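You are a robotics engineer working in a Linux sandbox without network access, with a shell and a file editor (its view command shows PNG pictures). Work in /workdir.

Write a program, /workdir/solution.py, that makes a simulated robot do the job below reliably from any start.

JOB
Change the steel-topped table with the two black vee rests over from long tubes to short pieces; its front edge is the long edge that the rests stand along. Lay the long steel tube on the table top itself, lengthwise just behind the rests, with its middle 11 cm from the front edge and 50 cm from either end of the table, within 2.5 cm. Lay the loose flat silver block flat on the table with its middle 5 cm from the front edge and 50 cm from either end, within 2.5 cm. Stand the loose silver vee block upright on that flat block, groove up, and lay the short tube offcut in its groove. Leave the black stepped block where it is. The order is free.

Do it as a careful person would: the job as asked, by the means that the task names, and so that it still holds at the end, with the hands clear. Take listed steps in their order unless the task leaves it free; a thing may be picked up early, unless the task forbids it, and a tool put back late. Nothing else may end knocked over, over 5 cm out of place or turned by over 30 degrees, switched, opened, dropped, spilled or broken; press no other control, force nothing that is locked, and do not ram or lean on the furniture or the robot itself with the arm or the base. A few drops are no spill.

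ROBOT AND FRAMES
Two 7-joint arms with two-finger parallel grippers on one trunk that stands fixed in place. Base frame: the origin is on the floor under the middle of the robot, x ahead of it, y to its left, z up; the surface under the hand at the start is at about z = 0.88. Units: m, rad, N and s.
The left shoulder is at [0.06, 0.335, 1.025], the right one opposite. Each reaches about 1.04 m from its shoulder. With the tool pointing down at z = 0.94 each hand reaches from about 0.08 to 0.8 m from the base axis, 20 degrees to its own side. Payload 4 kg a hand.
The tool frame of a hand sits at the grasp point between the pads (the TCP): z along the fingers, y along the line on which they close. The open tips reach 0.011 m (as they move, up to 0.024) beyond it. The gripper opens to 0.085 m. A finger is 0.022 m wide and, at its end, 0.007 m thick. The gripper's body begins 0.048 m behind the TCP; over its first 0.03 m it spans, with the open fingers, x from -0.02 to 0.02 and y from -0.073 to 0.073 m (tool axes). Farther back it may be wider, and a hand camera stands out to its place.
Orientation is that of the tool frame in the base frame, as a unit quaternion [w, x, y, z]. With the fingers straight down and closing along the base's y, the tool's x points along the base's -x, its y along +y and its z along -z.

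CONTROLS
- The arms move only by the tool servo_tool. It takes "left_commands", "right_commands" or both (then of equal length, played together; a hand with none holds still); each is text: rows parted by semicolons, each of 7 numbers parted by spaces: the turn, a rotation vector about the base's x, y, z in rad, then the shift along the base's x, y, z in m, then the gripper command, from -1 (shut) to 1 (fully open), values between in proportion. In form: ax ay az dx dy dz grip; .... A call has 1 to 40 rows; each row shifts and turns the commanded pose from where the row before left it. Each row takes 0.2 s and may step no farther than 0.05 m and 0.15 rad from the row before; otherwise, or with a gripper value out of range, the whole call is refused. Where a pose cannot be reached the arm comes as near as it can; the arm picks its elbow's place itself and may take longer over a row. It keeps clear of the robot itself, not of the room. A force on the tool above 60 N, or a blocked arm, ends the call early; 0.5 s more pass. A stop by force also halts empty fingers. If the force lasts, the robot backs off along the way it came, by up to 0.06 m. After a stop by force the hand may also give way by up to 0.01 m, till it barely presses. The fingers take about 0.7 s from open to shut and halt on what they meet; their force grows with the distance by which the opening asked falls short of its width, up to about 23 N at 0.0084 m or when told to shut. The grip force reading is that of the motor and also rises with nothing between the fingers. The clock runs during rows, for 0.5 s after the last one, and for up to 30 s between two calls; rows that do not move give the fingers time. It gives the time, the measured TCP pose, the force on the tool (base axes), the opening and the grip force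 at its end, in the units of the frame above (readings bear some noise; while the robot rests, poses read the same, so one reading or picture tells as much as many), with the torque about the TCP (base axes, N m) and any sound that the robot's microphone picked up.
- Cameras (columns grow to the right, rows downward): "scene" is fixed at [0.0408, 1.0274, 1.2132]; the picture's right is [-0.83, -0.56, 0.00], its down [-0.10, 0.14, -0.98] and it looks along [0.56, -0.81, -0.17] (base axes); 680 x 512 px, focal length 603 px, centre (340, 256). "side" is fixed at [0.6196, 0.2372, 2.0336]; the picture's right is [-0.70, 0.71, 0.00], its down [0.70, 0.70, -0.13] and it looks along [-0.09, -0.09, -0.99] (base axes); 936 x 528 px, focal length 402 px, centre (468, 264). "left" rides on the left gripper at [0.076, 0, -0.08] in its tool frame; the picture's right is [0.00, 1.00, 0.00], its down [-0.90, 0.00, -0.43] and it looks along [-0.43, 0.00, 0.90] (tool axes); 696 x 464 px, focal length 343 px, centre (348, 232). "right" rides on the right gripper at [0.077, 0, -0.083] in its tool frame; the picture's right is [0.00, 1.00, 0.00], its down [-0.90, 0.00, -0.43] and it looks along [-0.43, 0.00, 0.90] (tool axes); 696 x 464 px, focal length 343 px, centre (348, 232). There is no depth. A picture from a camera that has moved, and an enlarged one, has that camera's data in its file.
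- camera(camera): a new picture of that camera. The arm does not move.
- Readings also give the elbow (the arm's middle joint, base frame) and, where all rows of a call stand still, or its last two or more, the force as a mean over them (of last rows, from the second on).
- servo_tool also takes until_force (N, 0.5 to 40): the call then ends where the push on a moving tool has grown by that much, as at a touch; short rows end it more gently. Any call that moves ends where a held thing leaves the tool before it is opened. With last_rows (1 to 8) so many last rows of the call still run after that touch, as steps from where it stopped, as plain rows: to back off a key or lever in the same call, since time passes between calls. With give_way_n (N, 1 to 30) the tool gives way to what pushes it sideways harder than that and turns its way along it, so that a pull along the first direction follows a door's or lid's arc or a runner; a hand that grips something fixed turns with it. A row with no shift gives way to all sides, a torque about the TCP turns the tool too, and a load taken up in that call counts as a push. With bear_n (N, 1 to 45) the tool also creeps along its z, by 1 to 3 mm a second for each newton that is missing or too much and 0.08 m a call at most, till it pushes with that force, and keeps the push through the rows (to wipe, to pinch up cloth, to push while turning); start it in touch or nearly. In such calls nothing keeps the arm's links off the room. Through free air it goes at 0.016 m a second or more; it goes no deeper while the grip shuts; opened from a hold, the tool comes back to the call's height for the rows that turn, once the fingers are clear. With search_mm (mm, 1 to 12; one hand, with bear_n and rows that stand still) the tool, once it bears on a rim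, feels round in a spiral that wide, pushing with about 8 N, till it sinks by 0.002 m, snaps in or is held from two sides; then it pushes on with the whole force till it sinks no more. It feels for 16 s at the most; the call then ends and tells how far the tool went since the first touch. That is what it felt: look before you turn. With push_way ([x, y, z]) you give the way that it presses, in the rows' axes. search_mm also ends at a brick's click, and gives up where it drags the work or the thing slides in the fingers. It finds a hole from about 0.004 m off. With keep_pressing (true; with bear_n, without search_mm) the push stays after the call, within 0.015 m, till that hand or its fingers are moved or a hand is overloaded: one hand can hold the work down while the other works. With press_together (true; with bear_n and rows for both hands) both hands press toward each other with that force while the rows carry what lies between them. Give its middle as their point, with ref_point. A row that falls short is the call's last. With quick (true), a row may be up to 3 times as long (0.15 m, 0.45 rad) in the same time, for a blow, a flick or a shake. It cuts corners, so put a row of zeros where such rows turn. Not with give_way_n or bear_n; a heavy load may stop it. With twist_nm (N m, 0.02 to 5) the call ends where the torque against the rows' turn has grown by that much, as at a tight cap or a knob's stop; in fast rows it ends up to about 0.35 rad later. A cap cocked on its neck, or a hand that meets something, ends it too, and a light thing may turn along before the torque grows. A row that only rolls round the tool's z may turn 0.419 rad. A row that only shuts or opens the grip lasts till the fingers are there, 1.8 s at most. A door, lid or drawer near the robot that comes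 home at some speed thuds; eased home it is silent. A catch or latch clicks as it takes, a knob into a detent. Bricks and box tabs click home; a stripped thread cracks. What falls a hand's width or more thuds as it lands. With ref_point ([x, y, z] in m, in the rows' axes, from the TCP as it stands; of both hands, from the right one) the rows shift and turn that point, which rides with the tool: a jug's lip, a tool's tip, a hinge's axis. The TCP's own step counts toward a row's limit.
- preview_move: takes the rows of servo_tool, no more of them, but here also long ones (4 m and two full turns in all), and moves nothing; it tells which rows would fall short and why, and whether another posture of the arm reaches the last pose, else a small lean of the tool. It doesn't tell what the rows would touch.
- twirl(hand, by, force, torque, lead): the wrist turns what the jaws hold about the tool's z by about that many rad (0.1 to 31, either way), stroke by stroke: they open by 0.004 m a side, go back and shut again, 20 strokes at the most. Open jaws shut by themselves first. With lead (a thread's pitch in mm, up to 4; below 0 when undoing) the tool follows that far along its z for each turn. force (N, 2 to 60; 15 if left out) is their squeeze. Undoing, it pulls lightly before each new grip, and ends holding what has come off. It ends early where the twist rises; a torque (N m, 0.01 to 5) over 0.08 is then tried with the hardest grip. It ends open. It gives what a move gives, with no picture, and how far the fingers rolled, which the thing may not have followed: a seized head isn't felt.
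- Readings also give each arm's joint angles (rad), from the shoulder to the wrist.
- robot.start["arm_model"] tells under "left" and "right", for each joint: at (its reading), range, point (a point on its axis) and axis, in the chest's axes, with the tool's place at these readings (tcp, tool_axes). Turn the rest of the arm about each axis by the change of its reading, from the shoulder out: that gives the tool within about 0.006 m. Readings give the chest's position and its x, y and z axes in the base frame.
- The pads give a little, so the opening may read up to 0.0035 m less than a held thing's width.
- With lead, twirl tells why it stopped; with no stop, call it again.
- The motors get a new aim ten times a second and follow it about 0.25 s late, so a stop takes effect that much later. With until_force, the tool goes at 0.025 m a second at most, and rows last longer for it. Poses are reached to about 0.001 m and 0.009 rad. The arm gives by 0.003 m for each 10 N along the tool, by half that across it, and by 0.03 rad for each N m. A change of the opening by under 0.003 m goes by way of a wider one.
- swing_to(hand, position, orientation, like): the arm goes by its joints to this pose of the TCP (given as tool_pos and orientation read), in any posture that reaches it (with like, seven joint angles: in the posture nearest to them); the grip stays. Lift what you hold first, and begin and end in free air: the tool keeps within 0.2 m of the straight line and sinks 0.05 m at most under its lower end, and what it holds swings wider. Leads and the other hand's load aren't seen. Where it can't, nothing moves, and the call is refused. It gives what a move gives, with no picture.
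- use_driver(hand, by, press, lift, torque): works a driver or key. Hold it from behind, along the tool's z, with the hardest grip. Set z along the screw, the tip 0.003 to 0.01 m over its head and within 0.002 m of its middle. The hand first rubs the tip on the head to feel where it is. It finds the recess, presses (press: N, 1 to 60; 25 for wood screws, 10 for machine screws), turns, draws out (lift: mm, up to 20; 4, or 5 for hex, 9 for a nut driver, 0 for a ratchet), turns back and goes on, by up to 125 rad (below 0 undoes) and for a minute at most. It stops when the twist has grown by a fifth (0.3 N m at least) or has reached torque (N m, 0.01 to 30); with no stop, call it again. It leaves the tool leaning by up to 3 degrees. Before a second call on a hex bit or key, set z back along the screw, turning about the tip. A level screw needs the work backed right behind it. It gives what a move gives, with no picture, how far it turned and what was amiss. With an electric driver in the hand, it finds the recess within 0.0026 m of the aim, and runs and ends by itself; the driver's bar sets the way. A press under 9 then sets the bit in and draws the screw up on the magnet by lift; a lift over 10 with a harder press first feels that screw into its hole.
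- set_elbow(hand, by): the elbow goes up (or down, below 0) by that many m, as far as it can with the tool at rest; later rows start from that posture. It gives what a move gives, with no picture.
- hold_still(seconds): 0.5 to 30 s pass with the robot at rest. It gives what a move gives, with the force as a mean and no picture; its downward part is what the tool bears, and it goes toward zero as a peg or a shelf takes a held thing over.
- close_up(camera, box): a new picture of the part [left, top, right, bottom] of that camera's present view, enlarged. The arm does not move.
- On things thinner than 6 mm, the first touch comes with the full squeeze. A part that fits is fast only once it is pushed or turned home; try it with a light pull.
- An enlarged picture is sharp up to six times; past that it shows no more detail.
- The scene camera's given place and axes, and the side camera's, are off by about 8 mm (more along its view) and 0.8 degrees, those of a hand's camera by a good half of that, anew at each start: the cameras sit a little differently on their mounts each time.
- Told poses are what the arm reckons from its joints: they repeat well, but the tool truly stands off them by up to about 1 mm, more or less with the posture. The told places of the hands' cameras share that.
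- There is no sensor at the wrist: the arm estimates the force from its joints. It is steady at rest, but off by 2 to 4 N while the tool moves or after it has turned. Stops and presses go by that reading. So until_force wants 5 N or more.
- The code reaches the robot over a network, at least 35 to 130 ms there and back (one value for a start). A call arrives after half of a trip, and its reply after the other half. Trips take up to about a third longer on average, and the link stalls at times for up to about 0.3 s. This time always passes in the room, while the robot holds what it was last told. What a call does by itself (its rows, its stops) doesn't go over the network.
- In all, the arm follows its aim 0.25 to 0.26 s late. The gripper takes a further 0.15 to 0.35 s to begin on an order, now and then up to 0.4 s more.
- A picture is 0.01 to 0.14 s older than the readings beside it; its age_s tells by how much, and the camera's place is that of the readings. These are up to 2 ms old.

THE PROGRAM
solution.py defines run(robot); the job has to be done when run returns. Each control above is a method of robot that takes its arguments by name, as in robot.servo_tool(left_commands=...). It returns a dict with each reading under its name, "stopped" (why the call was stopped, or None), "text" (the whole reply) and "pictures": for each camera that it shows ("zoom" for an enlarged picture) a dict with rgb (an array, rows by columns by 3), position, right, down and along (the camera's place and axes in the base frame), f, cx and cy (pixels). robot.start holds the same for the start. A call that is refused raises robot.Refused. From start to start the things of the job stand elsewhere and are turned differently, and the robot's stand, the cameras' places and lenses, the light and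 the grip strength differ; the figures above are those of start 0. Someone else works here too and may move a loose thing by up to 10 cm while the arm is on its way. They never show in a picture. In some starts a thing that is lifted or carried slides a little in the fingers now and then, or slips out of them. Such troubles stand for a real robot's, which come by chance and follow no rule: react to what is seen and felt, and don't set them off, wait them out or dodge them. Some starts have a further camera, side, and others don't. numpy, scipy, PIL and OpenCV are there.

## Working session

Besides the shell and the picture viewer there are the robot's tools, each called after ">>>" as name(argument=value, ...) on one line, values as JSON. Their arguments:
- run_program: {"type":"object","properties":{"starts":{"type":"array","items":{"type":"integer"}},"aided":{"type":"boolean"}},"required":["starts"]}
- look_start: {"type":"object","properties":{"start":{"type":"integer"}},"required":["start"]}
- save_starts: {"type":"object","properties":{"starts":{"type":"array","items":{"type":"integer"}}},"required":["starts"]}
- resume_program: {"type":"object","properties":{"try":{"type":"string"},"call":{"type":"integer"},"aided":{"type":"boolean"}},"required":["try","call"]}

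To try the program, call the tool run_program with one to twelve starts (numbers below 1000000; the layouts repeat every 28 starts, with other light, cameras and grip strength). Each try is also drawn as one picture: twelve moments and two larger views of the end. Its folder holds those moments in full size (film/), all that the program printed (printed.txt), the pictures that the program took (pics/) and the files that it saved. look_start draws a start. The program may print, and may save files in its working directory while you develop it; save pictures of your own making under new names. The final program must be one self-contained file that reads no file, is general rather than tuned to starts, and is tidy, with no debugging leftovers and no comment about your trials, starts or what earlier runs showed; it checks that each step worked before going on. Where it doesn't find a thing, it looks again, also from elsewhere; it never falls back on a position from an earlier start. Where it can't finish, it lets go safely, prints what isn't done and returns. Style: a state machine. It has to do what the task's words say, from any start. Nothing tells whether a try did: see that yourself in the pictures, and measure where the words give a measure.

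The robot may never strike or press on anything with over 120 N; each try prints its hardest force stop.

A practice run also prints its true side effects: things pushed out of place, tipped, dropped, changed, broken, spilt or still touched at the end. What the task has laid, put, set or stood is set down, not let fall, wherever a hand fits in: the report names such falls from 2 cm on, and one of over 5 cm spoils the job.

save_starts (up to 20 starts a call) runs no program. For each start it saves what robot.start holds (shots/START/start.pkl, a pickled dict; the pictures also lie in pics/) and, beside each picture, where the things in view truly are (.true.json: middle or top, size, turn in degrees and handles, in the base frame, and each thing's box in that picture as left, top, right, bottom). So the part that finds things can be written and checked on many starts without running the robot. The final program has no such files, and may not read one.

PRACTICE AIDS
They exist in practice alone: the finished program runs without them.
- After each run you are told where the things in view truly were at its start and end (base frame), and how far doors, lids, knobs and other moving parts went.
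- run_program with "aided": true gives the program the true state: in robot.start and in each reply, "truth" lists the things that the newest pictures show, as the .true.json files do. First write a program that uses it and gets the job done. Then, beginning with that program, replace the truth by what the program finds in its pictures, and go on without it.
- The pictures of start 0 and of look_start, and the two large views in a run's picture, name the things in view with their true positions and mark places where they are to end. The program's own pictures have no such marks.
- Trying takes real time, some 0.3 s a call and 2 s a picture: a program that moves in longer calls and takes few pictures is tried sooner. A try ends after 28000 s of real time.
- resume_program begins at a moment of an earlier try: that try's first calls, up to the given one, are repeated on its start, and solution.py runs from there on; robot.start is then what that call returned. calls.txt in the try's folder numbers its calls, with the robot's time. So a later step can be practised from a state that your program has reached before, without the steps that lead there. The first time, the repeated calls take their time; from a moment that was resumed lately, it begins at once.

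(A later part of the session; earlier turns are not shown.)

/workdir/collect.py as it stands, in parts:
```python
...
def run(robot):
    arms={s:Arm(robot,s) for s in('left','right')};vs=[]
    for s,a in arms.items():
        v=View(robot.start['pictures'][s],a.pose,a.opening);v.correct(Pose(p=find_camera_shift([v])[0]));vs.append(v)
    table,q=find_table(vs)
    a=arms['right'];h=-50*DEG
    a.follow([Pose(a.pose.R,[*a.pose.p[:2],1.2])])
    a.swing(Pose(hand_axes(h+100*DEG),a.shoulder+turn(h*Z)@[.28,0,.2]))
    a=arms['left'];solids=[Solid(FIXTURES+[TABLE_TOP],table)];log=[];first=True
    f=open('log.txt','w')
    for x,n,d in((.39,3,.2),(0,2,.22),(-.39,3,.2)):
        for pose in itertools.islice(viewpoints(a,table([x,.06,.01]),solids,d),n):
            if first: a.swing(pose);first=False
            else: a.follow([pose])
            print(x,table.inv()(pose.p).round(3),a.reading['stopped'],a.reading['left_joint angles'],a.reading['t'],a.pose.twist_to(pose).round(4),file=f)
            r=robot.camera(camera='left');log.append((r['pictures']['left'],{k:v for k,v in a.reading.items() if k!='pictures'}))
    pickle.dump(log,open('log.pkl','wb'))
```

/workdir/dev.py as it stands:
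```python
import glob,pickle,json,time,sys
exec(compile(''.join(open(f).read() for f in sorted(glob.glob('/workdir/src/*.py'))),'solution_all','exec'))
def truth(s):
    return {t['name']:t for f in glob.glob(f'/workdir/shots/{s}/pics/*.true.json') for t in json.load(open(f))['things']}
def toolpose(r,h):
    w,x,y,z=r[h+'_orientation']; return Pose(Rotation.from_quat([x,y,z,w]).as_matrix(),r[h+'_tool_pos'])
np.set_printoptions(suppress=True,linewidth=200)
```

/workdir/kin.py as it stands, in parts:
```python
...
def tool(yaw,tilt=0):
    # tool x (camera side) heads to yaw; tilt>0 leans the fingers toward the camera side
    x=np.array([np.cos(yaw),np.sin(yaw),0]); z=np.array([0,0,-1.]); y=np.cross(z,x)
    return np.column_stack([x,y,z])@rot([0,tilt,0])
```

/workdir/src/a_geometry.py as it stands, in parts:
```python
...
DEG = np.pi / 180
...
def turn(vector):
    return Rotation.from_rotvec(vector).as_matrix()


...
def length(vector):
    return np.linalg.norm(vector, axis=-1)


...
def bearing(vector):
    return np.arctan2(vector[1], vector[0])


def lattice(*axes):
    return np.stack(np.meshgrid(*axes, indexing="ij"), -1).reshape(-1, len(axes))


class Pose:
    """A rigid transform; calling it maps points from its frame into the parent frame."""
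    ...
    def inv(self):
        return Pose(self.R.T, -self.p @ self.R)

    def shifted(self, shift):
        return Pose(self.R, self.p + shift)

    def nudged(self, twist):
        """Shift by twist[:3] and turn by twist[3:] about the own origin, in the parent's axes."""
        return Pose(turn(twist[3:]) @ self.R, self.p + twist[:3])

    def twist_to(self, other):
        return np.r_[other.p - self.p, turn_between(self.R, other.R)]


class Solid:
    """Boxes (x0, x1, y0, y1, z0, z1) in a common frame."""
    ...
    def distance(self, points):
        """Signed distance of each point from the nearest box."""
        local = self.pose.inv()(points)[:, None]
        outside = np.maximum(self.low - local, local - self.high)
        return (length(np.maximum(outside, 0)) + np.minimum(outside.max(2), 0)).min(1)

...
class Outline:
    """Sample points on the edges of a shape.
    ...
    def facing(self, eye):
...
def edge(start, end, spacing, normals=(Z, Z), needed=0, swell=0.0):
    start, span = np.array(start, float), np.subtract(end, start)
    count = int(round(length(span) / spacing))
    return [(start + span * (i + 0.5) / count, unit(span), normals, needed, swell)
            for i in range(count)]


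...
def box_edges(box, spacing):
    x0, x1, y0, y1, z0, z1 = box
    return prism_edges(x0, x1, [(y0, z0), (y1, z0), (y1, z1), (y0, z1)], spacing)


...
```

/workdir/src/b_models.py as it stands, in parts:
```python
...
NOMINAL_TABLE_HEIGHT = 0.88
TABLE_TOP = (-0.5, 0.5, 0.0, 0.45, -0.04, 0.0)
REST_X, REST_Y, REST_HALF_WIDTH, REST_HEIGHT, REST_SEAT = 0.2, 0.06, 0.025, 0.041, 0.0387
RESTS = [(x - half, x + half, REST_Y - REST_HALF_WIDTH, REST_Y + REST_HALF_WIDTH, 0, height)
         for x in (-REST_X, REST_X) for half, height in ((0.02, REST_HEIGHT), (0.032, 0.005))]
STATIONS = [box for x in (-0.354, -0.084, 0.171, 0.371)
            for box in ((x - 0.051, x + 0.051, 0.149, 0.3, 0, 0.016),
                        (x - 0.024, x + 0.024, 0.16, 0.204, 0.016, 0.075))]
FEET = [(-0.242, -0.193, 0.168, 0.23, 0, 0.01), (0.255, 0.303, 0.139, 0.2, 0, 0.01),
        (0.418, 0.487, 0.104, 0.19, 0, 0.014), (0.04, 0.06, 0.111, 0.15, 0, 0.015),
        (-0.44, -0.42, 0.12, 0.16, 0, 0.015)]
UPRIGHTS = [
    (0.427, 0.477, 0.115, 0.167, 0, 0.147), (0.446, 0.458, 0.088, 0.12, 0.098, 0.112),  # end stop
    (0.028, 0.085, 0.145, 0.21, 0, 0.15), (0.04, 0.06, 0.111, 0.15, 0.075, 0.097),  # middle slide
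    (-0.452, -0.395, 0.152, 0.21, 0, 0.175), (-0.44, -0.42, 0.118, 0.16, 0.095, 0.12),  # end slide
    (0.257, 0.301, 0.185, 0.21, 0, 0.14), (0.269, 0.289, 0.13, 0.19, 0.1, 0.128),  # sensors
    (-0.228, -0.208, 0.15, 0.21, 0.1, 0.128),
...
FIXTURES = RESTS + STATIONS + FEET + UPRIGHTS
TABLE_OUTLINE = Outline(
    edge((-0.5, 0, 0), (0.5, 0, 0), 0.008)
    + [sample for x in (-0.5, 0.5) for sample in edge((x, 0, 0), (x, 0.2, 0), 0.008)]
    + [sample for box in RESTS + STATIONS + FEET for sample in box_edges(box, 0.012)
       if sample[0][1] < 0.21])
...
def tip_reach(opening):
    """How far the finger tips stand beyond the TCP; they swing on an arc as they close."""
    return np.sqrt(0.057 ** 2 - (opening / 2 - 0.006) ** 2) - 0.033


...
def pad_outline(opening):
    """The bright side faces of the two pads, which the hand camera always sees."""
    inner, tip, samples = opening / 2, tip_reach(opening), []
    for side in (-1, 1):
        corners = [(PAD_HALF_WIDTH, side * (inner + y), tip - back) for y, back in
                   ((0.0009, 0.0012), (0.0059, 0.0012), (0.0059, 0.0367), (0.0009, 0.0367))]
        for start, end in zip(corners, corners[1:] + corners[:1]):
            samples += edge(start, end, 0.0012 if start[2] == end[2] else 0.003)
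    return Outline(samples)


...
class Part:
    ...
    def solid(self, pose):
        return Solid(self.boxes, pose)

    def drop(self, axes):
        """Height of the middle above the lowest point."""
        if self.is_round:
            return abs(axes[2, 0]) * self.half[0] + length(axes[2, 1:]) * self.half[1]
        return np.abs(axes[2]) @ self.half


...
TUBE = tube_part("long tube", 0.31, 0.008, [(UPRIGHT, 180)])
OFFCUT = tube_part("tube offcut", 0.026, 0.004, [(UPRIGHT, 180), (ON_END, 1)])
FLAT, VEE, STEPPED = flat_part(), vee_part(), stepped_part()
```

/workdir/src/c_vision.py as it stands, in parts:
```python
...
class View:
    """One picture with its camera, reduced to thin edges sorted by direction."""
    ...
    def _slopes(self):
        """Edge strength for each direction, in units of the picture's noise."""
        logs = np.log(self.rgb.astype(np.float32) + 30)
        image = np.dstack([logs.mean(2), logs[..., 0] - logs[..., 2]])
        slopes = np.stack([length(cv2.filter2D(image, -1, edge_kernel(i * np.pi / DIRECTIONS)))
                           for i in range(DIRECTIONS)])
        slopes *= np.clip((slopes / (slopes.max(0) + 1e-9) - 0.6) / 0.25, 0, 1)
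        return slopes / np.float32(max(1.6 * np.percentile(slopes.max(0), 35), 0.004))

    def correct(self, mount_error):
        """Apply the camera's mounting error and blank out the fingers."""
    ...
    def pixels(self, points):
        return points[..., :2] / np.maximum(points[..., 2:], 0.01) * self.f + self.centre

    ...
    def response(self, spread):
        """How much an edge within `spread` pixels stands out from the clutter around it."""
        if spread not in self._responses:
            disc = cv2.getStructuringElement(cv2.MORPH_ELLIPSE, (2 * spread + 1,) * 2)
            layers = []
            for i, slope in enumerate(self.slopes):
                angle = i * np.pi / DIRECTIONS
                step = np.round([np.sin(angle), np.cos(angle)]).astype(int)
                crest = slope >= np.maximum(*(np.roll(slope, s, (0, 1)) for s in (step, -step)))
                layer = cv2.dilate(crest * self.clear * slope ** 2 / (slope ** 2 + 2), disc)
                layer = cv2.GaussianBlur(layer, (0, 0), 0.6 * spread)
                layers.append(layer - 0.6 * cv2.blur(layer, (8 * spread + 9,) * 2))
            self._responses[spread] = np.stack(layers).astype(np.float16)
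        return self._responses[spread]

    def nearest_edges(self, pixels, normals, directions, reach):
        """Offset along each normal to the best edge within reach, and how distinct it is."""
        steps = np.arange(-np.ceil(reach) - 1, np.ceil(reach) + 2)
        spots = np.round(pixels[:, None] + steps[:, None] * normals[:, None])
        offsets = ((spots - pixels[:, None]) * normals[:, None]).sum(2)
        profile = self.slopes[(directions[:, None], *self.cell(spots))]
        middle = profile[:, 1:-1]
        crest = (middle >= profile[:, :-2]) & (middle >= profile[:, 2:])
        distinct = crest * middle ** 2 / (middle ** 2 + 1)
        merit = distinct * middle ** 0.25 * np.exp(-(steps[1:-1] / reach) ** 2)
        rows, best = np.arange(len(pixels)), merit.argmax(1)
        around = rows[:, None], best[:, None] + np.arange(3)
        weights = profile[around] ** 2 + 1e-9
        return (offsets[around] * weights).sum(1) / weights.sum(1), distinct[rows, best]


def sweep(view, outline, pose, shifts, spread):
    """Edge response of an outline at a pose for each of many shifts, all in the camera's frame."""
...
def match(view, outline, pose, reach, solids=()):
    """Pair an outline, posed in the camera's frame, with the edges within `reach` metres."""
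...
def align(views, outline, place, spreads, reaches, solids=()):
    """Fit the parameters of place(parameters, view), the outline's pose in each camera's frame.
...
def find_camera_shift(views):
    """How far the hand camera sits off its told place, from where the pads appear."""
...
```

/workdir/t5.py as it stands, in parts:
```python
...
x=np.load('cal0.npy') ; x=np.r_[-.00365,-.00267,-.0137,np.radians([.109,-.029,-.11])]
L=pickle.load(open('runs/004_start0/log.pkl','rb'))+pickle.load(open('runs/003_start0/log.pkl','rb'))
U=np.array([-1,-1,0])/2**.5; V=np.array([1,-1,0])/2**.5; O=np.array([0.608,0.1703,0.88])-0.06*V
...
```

>>> run_program(starts=[2,7,9,11,14,19,22,24], aided=true)

```text
start 2: the program ran to its end; ended at 33 s after 18 calls; force stops 0; side effects: none; picture: runs/006_start2/film.png
truly, at the start (base frame, m): long tube middle [0.608, 0.17, 0.919], turned -135.0 degrees; transfer table top [0.615, 0.163, 0.88], turned -135.0 degrees; setup block middle [0.854, 0.456, 0.892], turned -65.0 degrees; vee block middle [0.347, -0.12, 0.902], turned -135.0 degrees; tube offcut middle [0.3, -0.081, 0.892], turned -118.0 degrees
truly, at the end (base frame, m): long tube middle [0.608, 0.17, 0.919], turned -135.0 degrees; transfer table top [0.615, 0.163, 0.88], turned -135.0 degrees; setup block middle [0.854, 0.456, 0.892], turned -65.0 degrees; vee block middle [0.347, -0.12, 0.902], turned -135.0 degrees; tube offcut middle [0.3, -0.081, 0.892], turned -118.0 degrees; step block middle [0.926, 0.502, 0.905], turned -45.0 degrees

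start 7: the program ran to its end; ended at 35 s after 18 calls; force stops 0; side effects: none; picture: runs/006_start7/film.png
truly, at the start (base frame, m): long tube middle [0.608, 0.241, 0.919], turned -135.0 degrees; setup block middle [0.87, 0.502, 0.892], turned -45.0 degrees; vee block middle [0.331, -0.027, 0.902], turned -165.0 degrees; tube offcut middle [0.361, 0.064, 0.892], turned -137.0 degrees
truly, at the end (base frame, m): long tube middle [0.608, 0.241, 0.919], turned -135.0 degrees; setup block middle [0.87, 0.502, 0.892], turned -45.0 degrees; vee block middle [0.331, -0.027, 0.902], turned -165.0 degrees; tube offcut middle [0.361, 0.064, 0.892], turned -137.0 degrees; step block middle [0.926, 0.573, 0.905], turned -45.0 degrees

start 9: the program ran to its end; ended at 36 s after 18 calls; force stops 0; side effects: none; picture: runs/006_start9/film.png
truly, at the start (base frame, m): long tube middle [0.608, 0.24, 0.919], turned -135.0 degrees; transfer table top [0.615, 0.233, 0.88], turned -135.0 degrees; setup block middle [0.87, 0.502, 0.892], turned -45.0 degrees; vee block middle [0.274, -0.041, 0.902], turned -54.0 degrees; tube offcut middle [0.375, -0.012, 0.892], turned 140.0 degrees
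truly, at the end (base frame, m): long tube middle [0.608, 0.24, 0.919], turned -135.0 degrees; transfer table top [0.615, 0.233, 0.88], turned -135.0 degrees; setup block middle [0.87, 0.502, 0.892], turned -45.0 degrees; vee block middle [0.274, -0.041, 0.902], turned -54.0 degrees; tube offcut middle [0.375, -0.012, 0.892], turned 140.0 degrees; step block middle [0.926, 0.573, 0.905], turned -45.0 degrees

start 11: the program ran to its end; ended at 31 s after 18 calls; force stops 0; side effects: none; picture: runs/006_start11/film.png
truly, at the start (base frame, m): long tube middle [0.608, 0.17, 0.919], turned -135.0 degrees; transfer table top [0.615, 0.163, 0.88], turned -135.0 degrees; setup block middle [0.88, 0.419, 0.892], turned 93.0 degrees; vee block middle [0.268, -0.151, 0.902], turned -146.0 degrees; tube offcut middle [0.409, -0.127, 0.892], turned 43.0 degrees
truly, at the end (base frame, m): long tube middle [0.608, 0.17, 0.919], turned -135.0 degrees; setup block middle [0.88, 0.419, 0.892], turned 93.0 degrees; vee block middle [0.268, -0.151, 0.902], turned -146.0 degrees; tube offcut middle [0.409, -0.127, 0.892], turned 43.0 degrees; step block middle [0.926, 0.502, 0.905], turned -45.0 degrees

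start 14: the program ran to its end; ended at 34 s after 18 calls; force stops 0; side effects: none; picture: runs/006_start14/film.png
truly, at the start (base frame, m): long tube middle [0.608, 0.17, 0.919], turned -135.0 degrees; transfer table top [0.615, 0.163, 0.88], turned -135.0 degrees; setup block middle [0.85, 0.453, 0.892], turned 30.0 degrees; vee block middle [0.306, -0.146, 0.902], turned 31.0 degrees; tube offcut middle [0.375, -0.078, 0.892], turned 134.0 degrees
truly, at the end (base frame, m): long tube middle [0.608, 0.17, 0.919], turned -135.0 degrees; transfer table top [0.615, 0.163, 0.88], turned -135.0 degrees; setup block middle [0.85, 0.453, 0.892], turned 30.0 degrees; vee block middle [0.306, -0.146, 0.902], turned 31.0 degrees; tube offcut middle [0.375, -0.078, 0.892], turned 134.0 degrees; step block middle [0.926, 0.502, 0.905], turned -45.0 degrees

start 19: the program ran to its end; ended at 37 s after 18 calls; force stops 0; side effects: none; picture: runs/006_start19/film.png
truly, at the start (base frame, m): long tube middle [0.608, 0.241, 0.919], turned -135.0 degrees; transfer table top [0.615, 0.233, 0.88], turned -135.0 degrees; setup block middle [0.848, 0.517, 0.892], turned 110.0 degrees; vee block middle [0.39, -0.053, 0.902], turned 42.0 degrees; tube offcut middle [0.334, 0.02, 0.892], turned -135.0 degrees
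truly, at the end (base frame, m): long tube middle [0.608, 0.241, 0.919], turned -135.0 degrees; transfer table top [0.615, 0.233, 0.88], turned -135.0 degrees; setup block middle [0.848, 0.517, 0.892], turned 110.0 degrees; vee block middle [0.39, -0.053, 0.902], turned 42.0 degrees; tube offcut middle [0.334, 0.02, 0.892], turned -135.0 degrees; step block middle [0.926, 0.573, 0.905], turned -45.0 degrees

start 22: the program ran to its end; ended at 35 s after 18 calls; force stops 0; side effects: none; picture: runs/006_start22/film.png
truly, at the start (base frame, m): long tube middle [0.608, 0.17, 0.919], turned -135.0 degrees; transfer table top [0.615, 0.163, 0.88], turned -135.0 degrees; setup block middle [0.864, 0.409, 0.892], turned -45.0 degrees; vee block middle [0.274, -0.114, 0.902], turned 35.0 degrees; tube offcut middle [0.361, -0.142, 0.892], turned 120.0 degrees
truly, at the end (base frame, m): long tube middle [0.608, 0.17, 0.919], turned -135.0 degrees; transfer table top [0.615, 0.163, 0.88], turned -135.0 degrees; setup block middle [0.864, 0.409, 0.892], turned -45.0 degrees; vee block middle [0.274, -0.114, 0.902], turned 35.0 degrees; tube offcut middle [0.361, -0.142, 0.892], turned 120.0 degrees; step block middle [0.926, 0.502, 0.905], turned -45.0 degrees

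start 24: the program ran to its end; ended at 35 s after 18 calls; force stops 0; side effects: none; picture: runs/006_start24/film.png
truly, at the start (base frame, m): long tube middle [0.608, 0.17, 0.919], turned -135.0 degrees; transfer table top [0.615, 0.163, 0.88], turned -135.0 degrees; setup block middle [0.856, 0.446, 0.892], turned -134.0 degrees; vee block middle [0.375, -0.121, 0.902], turned 12.0 degrees; tube offcut middle [0.404, 0.032, 0.892], turned -132.0 degrees
truly, at the end (base frame, m): long tube middle [0.608, 0.17, 0.919], turned -135.0 degrees; transfer table top [0.615, 0.163, 0.88], turned -135.0 degrees; setup block middle [0.856, 0.446, 0.892], turned -134.0 degrees; vee block middle [0.375, -0.121, 0.902], turned 12.0 degrees; tube offcut middle [0.404, 0.032, 0.892], turned -132.0 degrees; step block middle [0.926, 0.502, 0.905], turned -45.0 degrees
```

```bash
cd /workdir; cat >> dev.py <<'E'
def true_table(tr):
    y=[t for t in tr if t['name']=='long tube'][0]['centre'][1]
    return Pose(turn(-135*DEG*Z),[.608,.1704 if y<.2 else .2405,.88])@Pose(p=[0,-.06,0])
def load(run):
    L=pickle.load(open(run+'/log.pkl','rb'))
    return [View(p,toolpose(r,'left'),r['left_grip_width']) for p,r in L],[r for p,r in L]
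NAMES={'long tube':TUBE,'setup block':FLAT,'vee block':VEE,'tube offcut':OFFCUT,'step block':STEPPED}
def overlay(view,items,s=2,col=[(0,255,0),(0,0,255),(255,0,0),(0,255,255),(255,0,255),(255,255,0)]):
    im=cv2.resize(view.rgb[...,::-1],None,fx=s,fy=s,interpolation=cv2.INTER_CUBIC)
    for (o,pose),c in zip(items,itertools.cycle(col)):
        rel=view.pose.inv()@pose;p,_=o.facing(rel.inv().p)
        for q in (view.pixels(rel(p))+.5)*s: cv2.circle(im,tuple(np.clip(q,-9e3,9e3).astype(int)),1,c,-1)
    return im
E
cat > t8.py <<'E'
from dev import *
runs=sorted(glob.glob('runs/00[56]_*'))
boxes=[TABLE_TOP]+RESTS+STATIONS+FEET+UPRIGHTS[:1]
acc=[[] for b in boxes];pads=[]
for run in runs:
    vs,rs=load(run);T=true_table(rs[-1]['truth']);sh,q=find_camera_shift(vs[:4])
    for v in vs:v.correct(Pose(p=sh))
    sol=[Solid(FIXTURES[:-2],T),TUBE.solid(T@Pose(p=[0,.06,.0387]))]
    x,q2,n=align(vs,TABLE_OUTLINE,lambda x,v:(v.pose@Pose().nudged(x)).inv()@T,[.005]*3+[.02]*3,(.005,.003,.002,.002,.002),sol)
    print(run,(sh*1e3).round(1),round(q,2),(x*1e3).round(1),round(q2,2))
    for v in vs:v.correct(Pose(p=sh)@Pose().nudged(x))
    y,_,_=align(vs[:3],pad_outline(.0853),lambda x,v:(setattr(v,'keep',getattr(v,'keep',v.clear)),setattr(v,'clear',v.clear*0+1),v.pose.inv()@v.tool@Pose(p=x))[2],[.005]*3,(.002,.001,.001));pads.append(y)
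    for v in vs[:3]:v.clear=v.keep
    for b,a in zip(boxes,acc):
        o=Outline([s for s in box_edges(b,.004) if s[0][1]<.21]);b=np.array(b)
        for v in vs:
            pose=v.pose.inv()@T;m=match(v,o,pose,.003,sol)
            if m is None:continue
            J=np.array([((v.pixels(pose(m.points+1e-5*np.eye(3)[k//2]))-m.pixels)*m.normals).sum(1)/1e-5*(abs(m.points[:,k//2]-b[k])<1e-6) for k in range(6)]).T
            a.append(np.c_[J,m.misses,m.distinct])
print('pad',(np.mean(pads,0)*1e3).round(2),(np.std(pads,0)*1e3).round(2))
for b,a in zip(boxes,acc):
    a=np.vstack(a);J=a[:,:6];J[:,4]*=b[4]!=0;x=np.zeros(6)
    for i in range(20):
        w=a[:,7]/(1+(a[:,6]-J@x)**2/1.5)**2;x=np.linalg.solve(J.T*w@J+1e6*np.eye(6),J.T*w@a[:,6])
    print(np.round(b,3),(x*1e3).round(1),w.mean().round(2))
E
python3 t8.py
```

```text
runs/005_start1 [-0.5  0.9 -6.1] 0.93 [  1.   -1.9  -1.8 -11.6  -2.7   1.1] 0.55
runs/005_start5 [ 3.7 -0.  12.6] 0.86 [ -1.8  -3.4  -2.8 -18.3   5.3 -13. ] 0.58
runs/006_start11 [ -1.6   1.4 -13.8] 0.88 [ 1.4 -1.5 -1.2 -3.4 -7.8 -1.1] 0.61
runs/006_start14 [0.1 2.5 6. ] 0.92 [ -1.2  -2.1  -2.  -17.5   2.1  -5.2] 0.61
runs/006_start19 [0.1 4.3 2.4] 0.9 [ 1.6 -0.4 -3.  -5.9 -4.6 -1.9] 0.62
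runs/006_start2 [-4.4  2.2 -1.5] 0.91 [ -0.2  -1.2  -3.6 -11.   -0.8  -5.9] 0.61
runs/006_start22 [ 3.6 -0.9  3.1] 0.9 [-4.  -0.1 -1.8 -3.2  9.7 -6.9] 0.58
runs/006_start24 [1.2 2.8 2.3] 0.89 [  1.1  -2.6  -2.1 -14.2  -4.6   8.8] 0.62
runs/006_start7 [ 1.3  0.8 -4.3] 0.91 [ -0.3  -2.6  -1.9 -13.8  -1.8  -8.4] 0.61
runs/006_start9 [ 7.   0.1 -0.8] 0.89 [ -0.2  -1.4  -3.5 -11.   -4.4   1.8] 0.62
pad [ 1.08  0.21 -0.93] [1.48 0.4  1.4 ]
[-0.5   0.5   0.    0.45 -0.04  0.  ] [ 2.9 -1.8 -0.   0.  -0.5 -0.6] 0.61
[-0.22  -0.18   0.035  0.085  0.     0.041] [ 0.2 -0.2 -0.2 -0.7  0.  -0.4] 0.53
[-0.232 -0.168  0.035  0.085  0.     0.005] [ 0.9 -0.2 -0.4 -0.7  0.  -3.3] 0.56
[0.18  0.22  0.035 0.085 0.    0.041] [ 0.1 -0.8 -0.4 -1.1  0.  -0.8] 0.59
[0.168 0.232 0.035 0.085 0.    0.005] [ 0.6 -1.  -0.9 -1.2  0.  -2.9] 0.61
[-0.405 -0.303  0.149  0.3    0.     0.016] [1.3 2.6 0.2 0.  0.  2.1] 0.52
[-0.378 -0.33   0.16   0.204  0.016  0.075] [ 0.2  3.6  0.5 -3.6  2.   2. ] 0.37
[-0.135 -0.033  0.149  0.3    0.     0.016] [-0.4 -2.2  0.4  0.   0.   0.7] 0.26
[-0.108 -0.06   0.16   0.204  0.016  0.075] [ 1.9  2.8  0.3 -0.5 -0.1 -1.7] 0.22
[0.12  0.222 0.149 0.3   0.    0.016] [0.3 0.7 0.3 0.  0.  2. ] 0.51
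[0.147 0.195 0.16  0.204 0.016 0.075] [-0.9 -0.9 -0.  -4.7  2.5  2.5] 0.46
[0.32  0.422 0.149 0.3   0.    0.016] [-0.3  1.1  0.4  0.   0.   1.7] 0.52
[0.347 0.395 0.16  0.204 0.016 0.075] [-1.5 -0.4 -0.1 -2.7  1.9  1.7] 0.51
[-0.242 -0.193  0.168  0.23   0.     0.01 ] [-0.5 -1.1  1.4  0.   0.  -2.8] 0.47
[0.255 0.303 0.139 0.2   0.    0.01 ] [-0.3  0.8 -0.  -1.3  0.  -1.8] 0.5
[0.418 0.487 0.104 0.19  0.    0.014] [-0.8 -0.8  0.4 -0.1  0.   3.5] 0.47
[0.04  0.06  0.111 0.15  0.    0.015] [ 0.6  0.2 -1.4  0.   0.   2.3] 0.49
[-0.44  -0.42   0.12   0.16   0.     0.015] [ 1.   0.3 -0.5  0.   0.   2.3] 0.49
[0.427 0.477 0.115 0.167 0.    0.147] [ 0.2  0.7  0.9 -0.9  0.   0.5] 0.21
```

```bash
cd /workdir; cat > t9.py <<'E'
from dev import *
import gc
runs=sorted(glob.glob('runs/00[56]_*'))
data=[]
def slim(v): v.slopes=v.slopes.astype(np.float16); return v
for run in runs:
    vs,rs=load(run);data.append(([slim(v) for v in vs],rs[-1]['truth']))
L=pickle.load(open('runs/004_start0/log.pkl','rb'))[:8]+pickle.load(open('runs/003_start0/log.pkl','rb'))
data.append(([slim(View(r['pictures']['left'],toolpose(s,'left'),.0853)) for r,s in L if 'left' in r['pictures']],L[-1][0]['truth']))
B=np.array([TABLE_TOP]+RESTS+STATIONS+FEET+UPRIGHTS[:1]);B0=B.copy()
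B[[5,7,9,11],5]=.019;B[[6,8,10,12],4]=.019;B[[6,8,10,12],5]=.078;B[[6,8,10,12],3]=.2
pad=np.array([.011,.0009,.0059,.0012,.0367]);mounts=[]
for vs,tr in data:
    m=Pose(p=find_camera_shift(vs[:4])[0]);mounts.append(m)
    for v in vs: v.full=v.clear.copy();v.correct(m)
nb=B.size;N=nb+5+6*len(data)
for it,reach in enumerate([.005,.004,.003,.003,.002,.002,.002,.002]):
    rows=[]
    for k,(vs,tr) in enumerate(data):
        T=true_table(tr);parts=[(NAMES[t['name']],Pose(turn(t['yaw']*DEG*Z),[*t['centre'][:2],.88+NAMES[t['name']].half[2]])) for t in tr if t['name'] in('setup block','vee block','step block')]+[(TUBE,T@Pose(p=[0,.06,.0387]))]
        sol=[Solid(np.vstack([B[1:],UPRIGHTS[1:-2]]),T)]+[p.solid(q) for p,q in parts]
        for v in vs:
            v.pose=v.told@mounts[k]
            def add(o,pose,reach,sol,extra=None,w=1):
                m=match(v,o,pose,reach,sol)
                if m is None:return
                P=pose(m.points);J=np.zeros((len(P),N+2),'f4');d=lambda Q:((v.pixels(Q)-m.pixels)*m.normals).sum(1)/1e-5
                for j in range(6):J[:,nb+5+6*k+j]=d(Pose().nudged(1e-5*np.eye(6)[j]).inv()(P))
                if extra: extra(J,m.points,[d(pose(m.points+1e-5*e)) for e in np.eye(3)])
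                J[:,-2]=m.misses;J[:,:-1]/=.4*m.reach;J[:,-1]=m.distinct*w;rows.append(J)
            for i,b in enumerate(B):
                def ex(J,p,D):
                    for j in range(6):
                        if not(B0[i,j]==0 and j>=4): J[:,6*i+j]=D[j//2]*(abs(p[:,j//2]-b[j])<1e-6)
                add(Outline([s for s in box_edges(b,.008) if s[0][1]<.21]),v.pose.inv()@T,reach,sol,ex)
            for p,q in parts: add(p.outline,v.pose.inv()@q,reach,sol[:1])
            inner,tip=.04265,tip_reach(.0853);S=[]
            for side in(-1,1):
                c=[(pad[0],side*(inner+pad[a]),tip-pad[b]) for a,b in((1,3),(2,3),(2,4),(1,4))]
                for a,b in zip(c,c[1:]+c[:1]):S+=edge(a,b,.0012 if a[2]==b[2] else .003)
            def ex(J,p,D):
                J[:,nb]=D[0]
                for j in(1,2):J[:,nb+j]=D[1]*np.sign(p[:,1])*(abs(abs(p[:,1])-inner-pad[j])<1e-7)
                for j in(3,4):J[:,nb+j]=-D[2]*(abs(p[:,2]-tip+pad[j])<1e-7)
            c=v.clear;v.clear=v.full;add(Outline(S),v.pose.inv()@v.tool,reach/3,[],ex,.3);v.clear=c
    A=np.vstack(rows);J=A[:,:-2];x=np.zeros(N)
    cur=np.r_[np.zeros(nb+5),np.concatenate([Pose().twist_to(m) for m in mounts])];P=np.r_[np.full(nb+5,1/.003**2),np.tile([1/.005**2]*3+[1/.008**2]*3,len(data))*10]
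    for i in range(6):
        w=A[:,-1]/(1+(A[:,-2]-J@x)**2/(4 if i==0 else 1))**2;W=J.T*w;x=np.linalg.solve(W@J+np.diag(P),W@A[:,-2]-P*cur)
    B+=x[:nb].reshape(-1,6);pad+=x[nb:nb+5];mounts=[m@Pose().nudged(d) for m,d in zip(mounts,x[nb+5:].reshape(-1,6))]
    print(it,w.mean().round(3),(pad*1e3).round(2));del A,J,W,rows;gc.collect()
print((B*1e3).round(1));print(np.array([Pose().twist_to(m)*1e3 for m in mounts]).round(1))
pickle.dump([(m.R,m.p) for m in mounts],open('mounts.pkl','wb'))
E
time python3 t9.py
```

```text
Traceback (most recent call last):
  File "/workdir/t9.py", line 14, in <module>
    m=Pose(p=find_camera_shift(vs[:4])[0]);mounts.append(m)
             ~~~~~~~~~~~~~~~~~^^^^^^^^
  File "solution_all", line 486, in find_camera_shift
  File "solution_all", line 486, in <genexpr>
  File "solution_all", line 419, in sweep
  File "solution_all", line 391, in response
cv2.error: OpenCV(4.12.0) /io/opencv/modules/imgproc/src/morph.simd.hpp:841: error: (-213:The function/feature is not implemented) Unsupported data type (=7) in function 'getMorphologyFilter'


real	0m31.425s
user	0m30.442s
sys	0m1.130s
```

```bash
cd /workdir; sed -i 's/^def slim(v): v.slopes=v.slopes.astype(np.float16); return v/def slim(v): v.slopes=v.slopes.astype(np.float16); v._responses.clear(); return v\nshs=[]/; s/vs,rs=load(run);data/vs,rs=load(run);shs.append(find_camera_shift(vs[:4])[0]);data/; s/m=Pose(p=find_camera_shift(vs\[:4\])\[0\])/m=Pose(p=(shs+[[-.0035,-.003,-.012]])[len(mounts)])/' t9.py; time python3 t9.py
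```

```text
0 nan [nan nan nan nan nan]solution_all:410: RuntimeWarning: invalid value encountered in divide
Traceback (most recent call last):
  File "/workdir/t9.py", line 36, in <module>
    add(Outline([s for s in box_edges(b,.008) if s[0][1]<.21]),v.pose.inv()@T,reach,sol,ex)
                            ~~~~~~~~~^^^^^^^^
  File "solution_all", line 155, in box_edges
  File "solution_all", line 146, in prism_edges
  File "solution_all", line 133, in edge
ValueError: cannot convert float NaN to integer

real	0m44.173s
user	0m43.895s
sys	0m0.920s
```

```bash
cd /workdir; sed -i 's/profile = self.slopes\[(directions\[:, None\], \*self.cell(spots))\]/profile = self.slopes[(directions[:, None], *self.cell(spots))].astype(float)/; s/for i, slope in enumerate(self.slopes):/for i, slope in enumerate(self.slopes.astype(np.float32)):/; s/return slopes \/ np.float32(max(1.6 \* np.percentile(slopes.max(0), 35), 0.004))/return (slopes \/ max(1.6 * np.percentile(slopes.max(0), 35), 0.004)).astype(np.float16)/' src/c_vision.py; time python3 t9.py
```

```text
0 0.63 [11.02  1.43  6.64  2.64 37.14]
1 0.638 [10.41  1.82  7.07  2.   36.61]
2 0.577 [10.09  2.    7.29  1.63 36.38]
3 0.578 [10.06  2.05  7.33  1.6  36.36]
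4 0.482 [ 9.77  2.22  7.52  1.22 36.11]
5 0.484 [ 9.63  2.31  7.63  1.04 35.98]
6 0.484 [ 9.38  2.47  7.81  0.68 35.73]
7 0.485 [ 9.03  2.68  8.04  0.2  35.41]
[[-497.4  498.5    1.6  450.   -61.6    0. ]
 [-219.6 -180.2   35.5   85.     0.    39.4]
 [-231.6 -168.3   35.4   85.4    0.     0.3]
 [ 180.3  219.7   35.6   85.     0.    39.3]
 [ 168.2  231.7   35.1   85.1    0.     0.3]
 [-399.8 -300.2  150.7  300.     0.    18.2]
 [-374.4 -325.4  161.1  200.2   19.8   78.5]
 [-129.   -30.6  150.8  300.     0.    18.1]
 [-104.4  -55.4  160.9  199.1   20.7   79.6]
 [ 120.5  219.4  150.7  300.     0.    18.7]
 [ 145.6  194.4  160.8  199.7   20.4   79.3]
 [ 320.1  425.6  150.7  300.     0.    18.1]
 [ 345.5  394.5  160.4  199.8   20.5   78.9]
 [-244.9 -194.8  170.3  230.     0.     7.3]
 [ 255.   305.   140.3  200.1    0.     7.3]
 [ 417.9  487.   105.5  190.     0.    18.6]
 [  40.4   59.6  110.7  150.     0.    19. ]
 [-439.4 -420.3  120.8  160.     0.    18.6]
 [ 426.1  477.5  118.   166.9    0.   146. ]]
[[ -0.3   0.5  -8.3  -1.9  -0.4   0.8]
 [  2.6   0.3  10.2  -1.    5.2 -11.5]
 [ -0.9   1.7 -15.3   6.8  -5.9  -0.2]
 [ -0.7   1.9   4.7  -8.2   3.3  -3.4]
 [  0.5   4.7  -0.6   1.   -0.   -0. ]
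 [ -5.    2.4  -5.   -1.6   1.7  -4.5]
 [  0.1   0.6   1.8   7.   10.2  -4.4]
 [  3.1   3.    0.5  -0.7  -6.6   9.1]
 [  0.6   0.2  -5.9  -3.2   2.3  -6.3]
 [  7.6   0.2  -4.1  -2.7  -3.7   4.1]
 [ -3.1  -2.7 -14.5   0.8  -1.6  -2.3]]
real	1m16.475s
user	1m18.641s
sys	0m2.102s
```

```bash
cd /workdir; python3 - <<'E'
s=open('src/b_models.py').read()
a=s.index('TABLE_TOP = ');b=s.index('UPRIGHTS = ')
s=s[:a]+'''TABLE_TOP = (-0.5, 0.5, 0.0, 0.45, -0.06, 0.0)
REST_X, REST_Y, REST_HALF_WIDTH, REST_HEIGHT, REST_SEAT = 0.2, 0.06, 0.025, 0.04, 0.0387
RESTS = [(x - half, x + half, REST_Y - REST_HALF_WIDTH, REST_Y + REST_HALF_WIDTH, 0, height)
         for x in (-REST_X, REST_X) for half, height in ((0.02, REST_HEIGHT), (0.032, 0.003))]
STATIONS = [box for x in (-0.35, -0.08, 0.17, 0.37)
            for box in ((x - 0.05, x + 0.05, 0.1505, 0.3, 0, 0.019),
                        (x - 0.025, x + 0.025, 0.1605, 0.2, 0.02, 0.079))]
FEET = [(-0.245, -0.195, 0.17, 0.23, 0, 0.008), (0.255, 0.305, 0.14, 0.2, 0, 0.008),
        (0.418, 0.487, 0.105, 0.19, 0, 0.019),
        (0.04, 0.06, 0.11, 0.15, 0, 0.019), (-0.44, -0.42, 0.12, 0.16, 0, 0.019)]  # slide rails
'''+s[b:]
s=s.replace("(0.427, 0.477, 0.115, 0.167, 0, 0.147)","(0.427, 0.478, 0.117, 0.167, 0, 0.148)")
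s=s.replace('''    edge((-0.5, 0, 0), (0.5, 0, 0), 0.008)
    + [sample for x in (-0.5, 0.5) for''','''    edge((-0.5, 0.0015, 0), (0.5, 0.0015, 0), 0.008)
    + [sample for x in (-0.498, 0.498) for''')
s=s.replace("((0.0009, 0.0012), (0.0059, 0.0012), (0.0059, 0.0367), (0.0009, 0.0367))","((0.0014, 0.0029), (0.0066, 0.0029), (0.0066, 0.0371), (0.0014, 0.0371))")
open('src/b_models.py','w').write(s)
E
cat >> src/c_vision.py <<'E'


def refine_table(views, table, shift):
    """Fit the table together with the camera's tilt on its mount, keeping the pads in place."""
    pads = views[0].told.inv()(views[0].tool.p) - shift
    freedom = np.eye(6)[[0, 1, 2, 5]]

    def mount(values):
        tilt = turn(values[4:])
        return Pose(tilt, shift + pads - tilt @ pads)

    values, quality, _ = align(
        views, TABLE_OUTLINE,
        lambda x, view: (view.told @ mount(x)).inv() @ table.nudged(x[:4] @ freedom),
        (0.02, 0.02, 0.005, 0.05, 0.003, 0.003, 0.003),
        (0.02, 0.012, 0.008, 0.005, 0.004, 0.003, 0.002, 0.002), [Solid(FIXTURES, table)])
    return table.nudged(values[:4] @ freedom), mount(values), quality


@dataclass
class Sighting:
    pose: Pose
    quality: float
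    seen: float


ON_PLANE = np.eye(6)[[0, 1, 5]] * [[0.01], [0.01], [0.3]]


def refine_part(part, views, guess, solids, freedom=ON_PLANE, reaches=(0.004, 0.003, 0.002)):
    """Fit a part near a guess; each row of `freedom` is a twist that it may have undergone."""
    values, quality, seen = align(
        views, part.outline, lambda x, view: view.pose.inv() @ guess.nudged(x @ freedom),
        np.ones(len(freedom)), reaches, solids)
    return Sighting(guess.nudged(values @ freedom), quality, seen)


def part_guesses(part, views, frame, area, stances):
    """Likely poses of a part resting on the frame's xy plane within (x0, x1, y0, y1)."""
    counts = [int(np.ceil((high - low) / 0.06)) for low, high in (area[:2], area[2:])]
    tile = np.diff(area)[::2] / counts
    shifts = lattice(*(np.arange(-side / 2, side / 2, 0.0025) for side in tile), [0]) @ frame.R.T
    guesses = []
    for middle in (lattice(*map(np.arange, counts)) + 0.5) * tile + area[::2]:
        showing = []
        for view in views:
            spot = view.pose.inv()(frame((*middle, 0)))
            if (np.abs(view.pixels(spot) / view.size - 0.5) < 0.5).all():
                showing.append((view, int(np.clip(round(0.0018 * view.f / spot[2]), 2, 4))))
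        for axes, period in stances if showing else ():
            peaks = []
            for yaw in np.arange(0, period, 6) * DEG:
                pose = frame @ Pose(turn(yaw * Z) @ axes, (*middle, part.drop(axes)))
                scores = sum(sweep(view, part.outline, view.pose.inv() @ pose,
                                   shifts @ view.pose.R, spread) for view, spread in showing)
                peaks.append((scores.max() / np.sqrt(len(showing)),
                              pose.shifted(shifts[scores.argmax()])))
            guesses += [peak for i, peak in enumerate(peaks)
                        if peak[0] >= max(peaks[i - 1][0], peaks[(i + 1) % len(peaks)][0])]
    return [pose for _, pose in sorted(guesses, key=lambda guess: -guess[0])]


def search_part(part, views, frame, area, stances, solids):
    """Sightings of a part that overlap nothing else, the best first."""
    def free(pose):
        points = pose(part.outline.points * 0.8)
        return min(solid.distance(points).min() for solid in solids) > -0.002

    guesses = filter(free, part_guesses(part, views, frame, np.array(area), stances))
    sightings = [refine_part(part, views, pose, solids) for pose in itertools.islice(guesses, 8)]
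    return sorted((s for s in sightings if s.seen > 0.6), key=lambda s: -s.quality)
E
cat > t10.py <<'E'
from dev import *
for run in sorted(glob.glob('runs/00[56]_*')):
    vs,rs=load(run);T=true_table(rs[-1]['truth']);t=time.time();sh,q=find_camera_shift(vs[:3])
    for v in vs:v.correct(Pose(p=sh))
    tb,m,q=refine_table(vs,T.nudged(np.array([.01,-.012,-.005,0,0,.01])),sh)
    print(run,(T.twist_to(tb)*1e3).round(1)[[0,1,2,5]],(Pose().twist_to(m)*1e3).round(1),round(q,2),round(time.time()-t,1))
    for v in vs:v.correct(m)
    sol=[Solid(FIXTURES,tb)];tr={NAMES[t['name']]:t for t in rs[-1]['truth'] if t['name'] in NAMES}
    for part,area in((TUBE,None),(STEPPED,(-.5,-.25,0,.15)),(FLAT,(-.5,-.2,0,.15)),(VEE,(.2,.5,0,.15)),(OFFCUT,(.2,.5,0,.15))):
        t=time.time()
        S=[refine_part(TUBE,vs,tb@Pose(p=[0,.06,.0387]),sol)] if part is TUBE else search_part(part,vs,tb,area,part.stances[:1],sol)
        s=S[0];o=[x.quality for x in S if length(x.pose.p-s.pose.p)>.004 or abs(np.sin(bearing(x.pose.R[:,0])-bearing(s.pose.R[:,0])))>.15]
        print('   ',part.name[:4],((s.pose.p-tr[part]['centre'])@T.R*1e3).round(1)[:2],round((bearing(s.pose.R[:,0])/DEG-tr[part]['yaw']+90)%180-90,1),f'q {s.quality:.2f} n {s.seen:.1f} 2nd {max(o+[0]):.2f} t {time.time()-t:.1f}',end=';')
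        sol.append(part.solid(s.pose))
    print()
E
python3 t10.py
```

```text
runs/005_start1 [-0.5 -0.4 -0.8 -1.5] [-0.5  0.2 -7.6 -4.1  1.5  2.9] 0.72 1.1
    long [1.  0.6] -0.1 q 0.85 n 3.1 2nd 0.00 t 0.0;    step [1.5 0.9] -90.0 q 0.73 n 3.0 2nd 0.42 t 5.1;    flat [1.4 0. ] 0.0 q 0.76 n 3.2 2nd 0.50 t 2.8;    vee  [ 0.7 -0.6] -0.8 q 0.80 n 3.6 2nd 0.45 t 4.6;    tube [ 0.8 -0.8] 0.0 q 0.80 n 3.0 2nd 0.53 t 2.7;
runs/005_start5 [-0.1 -1.1 -0.4  0.7] [  2.9   0.3  10.1  -0.2   6.1 -10.5] 0.71 1.1
    long [0.6 0.6] 0.0 q 0.86 n 3.3 2nd 0.00 t 0.0;    step [1.4 0.1] -89.9 q 0.71 n 3.0 2nd 0.40 t 5.1;    flat [ 0.5 -0.3] 0.0 q 0.83 n 3.2 2nd 0.53 t 2.8;    vee  [-0.1  0.5] 0.0 q 0.80 n 3.0 2nd 0.36 t 4.2;    tube [0.6 0.6] 0.2 q 0.81 n 3.7 2nd 0.44 t 2.4;
runs/006_start11 [ 0.7 -4.   1.2 11. ] [ -1.4   2.1 -15.6   7.7  -1.7  -2. ] 0.46 1.1
    long [0.7 2.3] 0.6 q 0.47 n 3.6 2nd 0.00 t 0.0;    step [ 1.7 -1.2] -89.3 q 0.68 n 3.0 2nd 0.39 t 4.3;    flat [ 1.3 -1. ] 0.1 q 0.76 n 3.0 2nd 0.41 t 2.6;    vee  [0.5 0.2] -0.1 q 0.77 n 3.0 2nd 0.35 t 4.2;    tube [-0.4 -0.3] 0.3 q 0.65 n 3.2 2nd 0.42 t 2.4;
runs/006_start14 [ 0.4 -0.6 -0.3 -0.7] [-0.3  1.4  5.  -7.9  3.6 -3.2] 0.74 1.1
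    long [0.1 0.6] -0.1 q 0.82 n 3.7 2nd 0.00 t 0.0;    step [0.7 0.5] -89.6 q 0.73 n 2.2 2nd 0.37 t 3.9;    flat [0.4 0.7] -0.6 q 0.80 n 3.0 2nd 0.46 t 2.4;    vee  [0.3 0.4] 0.0 q 0.73 n 2.9 2nd 0.35 t 4.2;    tube [-0.2 -0.5] -0.7 q 0.79 n 3.6 2nd 0.36 t 2.3;
runs/006_start19 [ 1.6 -3.2  0.6 11.3] [-0.6  5.  -0.5  2.   4.5 -6. ] 0.46 1.1
    long [0.5 3.2] 0.5 q 0.46 n 3.3 2nd 0.00 t 0.0;    step [ 1.1 -1. ] -89.4 q 0.70 n 2.5 2nd 0.38 t 3.9;    flat [ 1.2 -0.8] 0.2 q 0.59 n 3.0 2nd 0.39 t 2.3;    vee  [-0.1 -0.6] 1.0 q 0.60 n 3.6 2nd 0.37 t 5.5;    tube [ 1.1 -0.2] 0.2 q 0.69 n 3.5 2nd 0.38 t 3.0;
runs/006_start2 [-0.  -0.3 -0.6  0.5] [-4.6  2.7 -4.5  0.2  0.6 -4.7] 0.73 1.1
    long [0.4 0.1] 0.0 q 0.80 n 3.6 2nd 0.00 t 0.0;    step [ 1.  -0.4] -89.8 q 0.72 n 2.7 2nd 0.44 t 4.1;    flat [ 0.7 -0.2] -0.0 q 0.85 n 3.0 2nd 0.43 t 2.6;    vee  [ 0.2 -0.4] -0.0 q 0.73 n 3.0 2nd 0.46 t 4.3;    tube [-0.4 -1.1] -0.7 q 0.71 n 3.8 2nd 0.42 t 2.5;
runs/006_start22 [-0.1 -2.4  1.9 -0.6] [ 2.7 -0.  -0.   4.   8.2 -2.8] 0.65 1.1
    long [1.6 0.9] -0.2 q 0.81 n 3.7 2nd 0.00 t 0.0;    step [2.2 1.6] -89.9 q 0.69 n 2.9 2nd 0.44 t 4.3;    flat [2.1 1.5] -0.6 q 0.74 n 3.0 2nd 0.42 t 2.4;    vee  [ 1.7 -0.6] 0.1 q 0.74 n 3.1 2nd 0.32 t 4.2;    tube [ 1.4 -0.1] 0.6 q 0.77 n 2.7 2nd 0.33 t 2.3;
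runs/006_start24 [-0.2  0.5 -0.4  2.5] [ 2.1  2.3  0.9 -2.9 -6.4  7.5] 0.71 1.1
    long [-0.6 -0.5] 0.1 q 0.81 n 3.6 2nd 0.00 t 0.0;    step [ 0. -2.] -89.7 q 0.68 n 2.7 2nd 0.40 t 3.9;    flat [-0.8 -1.7] -0.2 q 0.77 n 3.0 2nd 0.44 t 2.4;    vee  [-1.3  0.2] 0.5 q 0.74 n 3.1 2nd 0.45 t 4.2;    tube [-0.  -0.8] 0.3 q 0.71 n 5.0 2nd 0.43 t 2.3;
runs/006_start7 [ 0.5 -1.1  1.3  2.4] [ 0.8  0.7 -6.3 -1.5  3.5 -7.6] 0.63 1.0
    long [0.7 0.8] 0.0 q 0.77 n 3.6 2nd 0.00 t 0.0;    step [1.6 0.7] -90.0 q 0.71 n 2.7 2nd 0.44 t 3.8;    flat [0.5 0.1] -0.3 q 0.76 n 3.0 2nd 0.54 t 2.2;    vee  [0.4 0. ] 0.1 q 0.72 n 3.4 2nd 0.52 t 4.9;    tube [1.4 0.4] 0.0 q 0.73 n 4.0 2nd 0.50 t 2.8;
runs/006_start9 [ 0.1  0.  -0.2 -0.7] [ 7.7  0.3 -3.7 -2.7 -3.8  3.6] 0.74 1.0
    long [-0.2 -0.2] -0.1 q 0.82 n 3.6 2nd 0.00 t 0.0;    step [1.3 0.5] -90.0 q 0.73 n 2.7 2nd 0.45 t 3.7;    flat [ 0.5 -0.1] -0.3 q 0.78 n 3.0 2nd 0.50 t 2.3;    vee  [-0.1 -0.4] -0.0 q 0.80 n 3.3 2nd 0.39 t 4.9;    tube [-0.2  0.1] -0.9 q 0.77 n 4.2 2nd 0.44 t 2.8;
```

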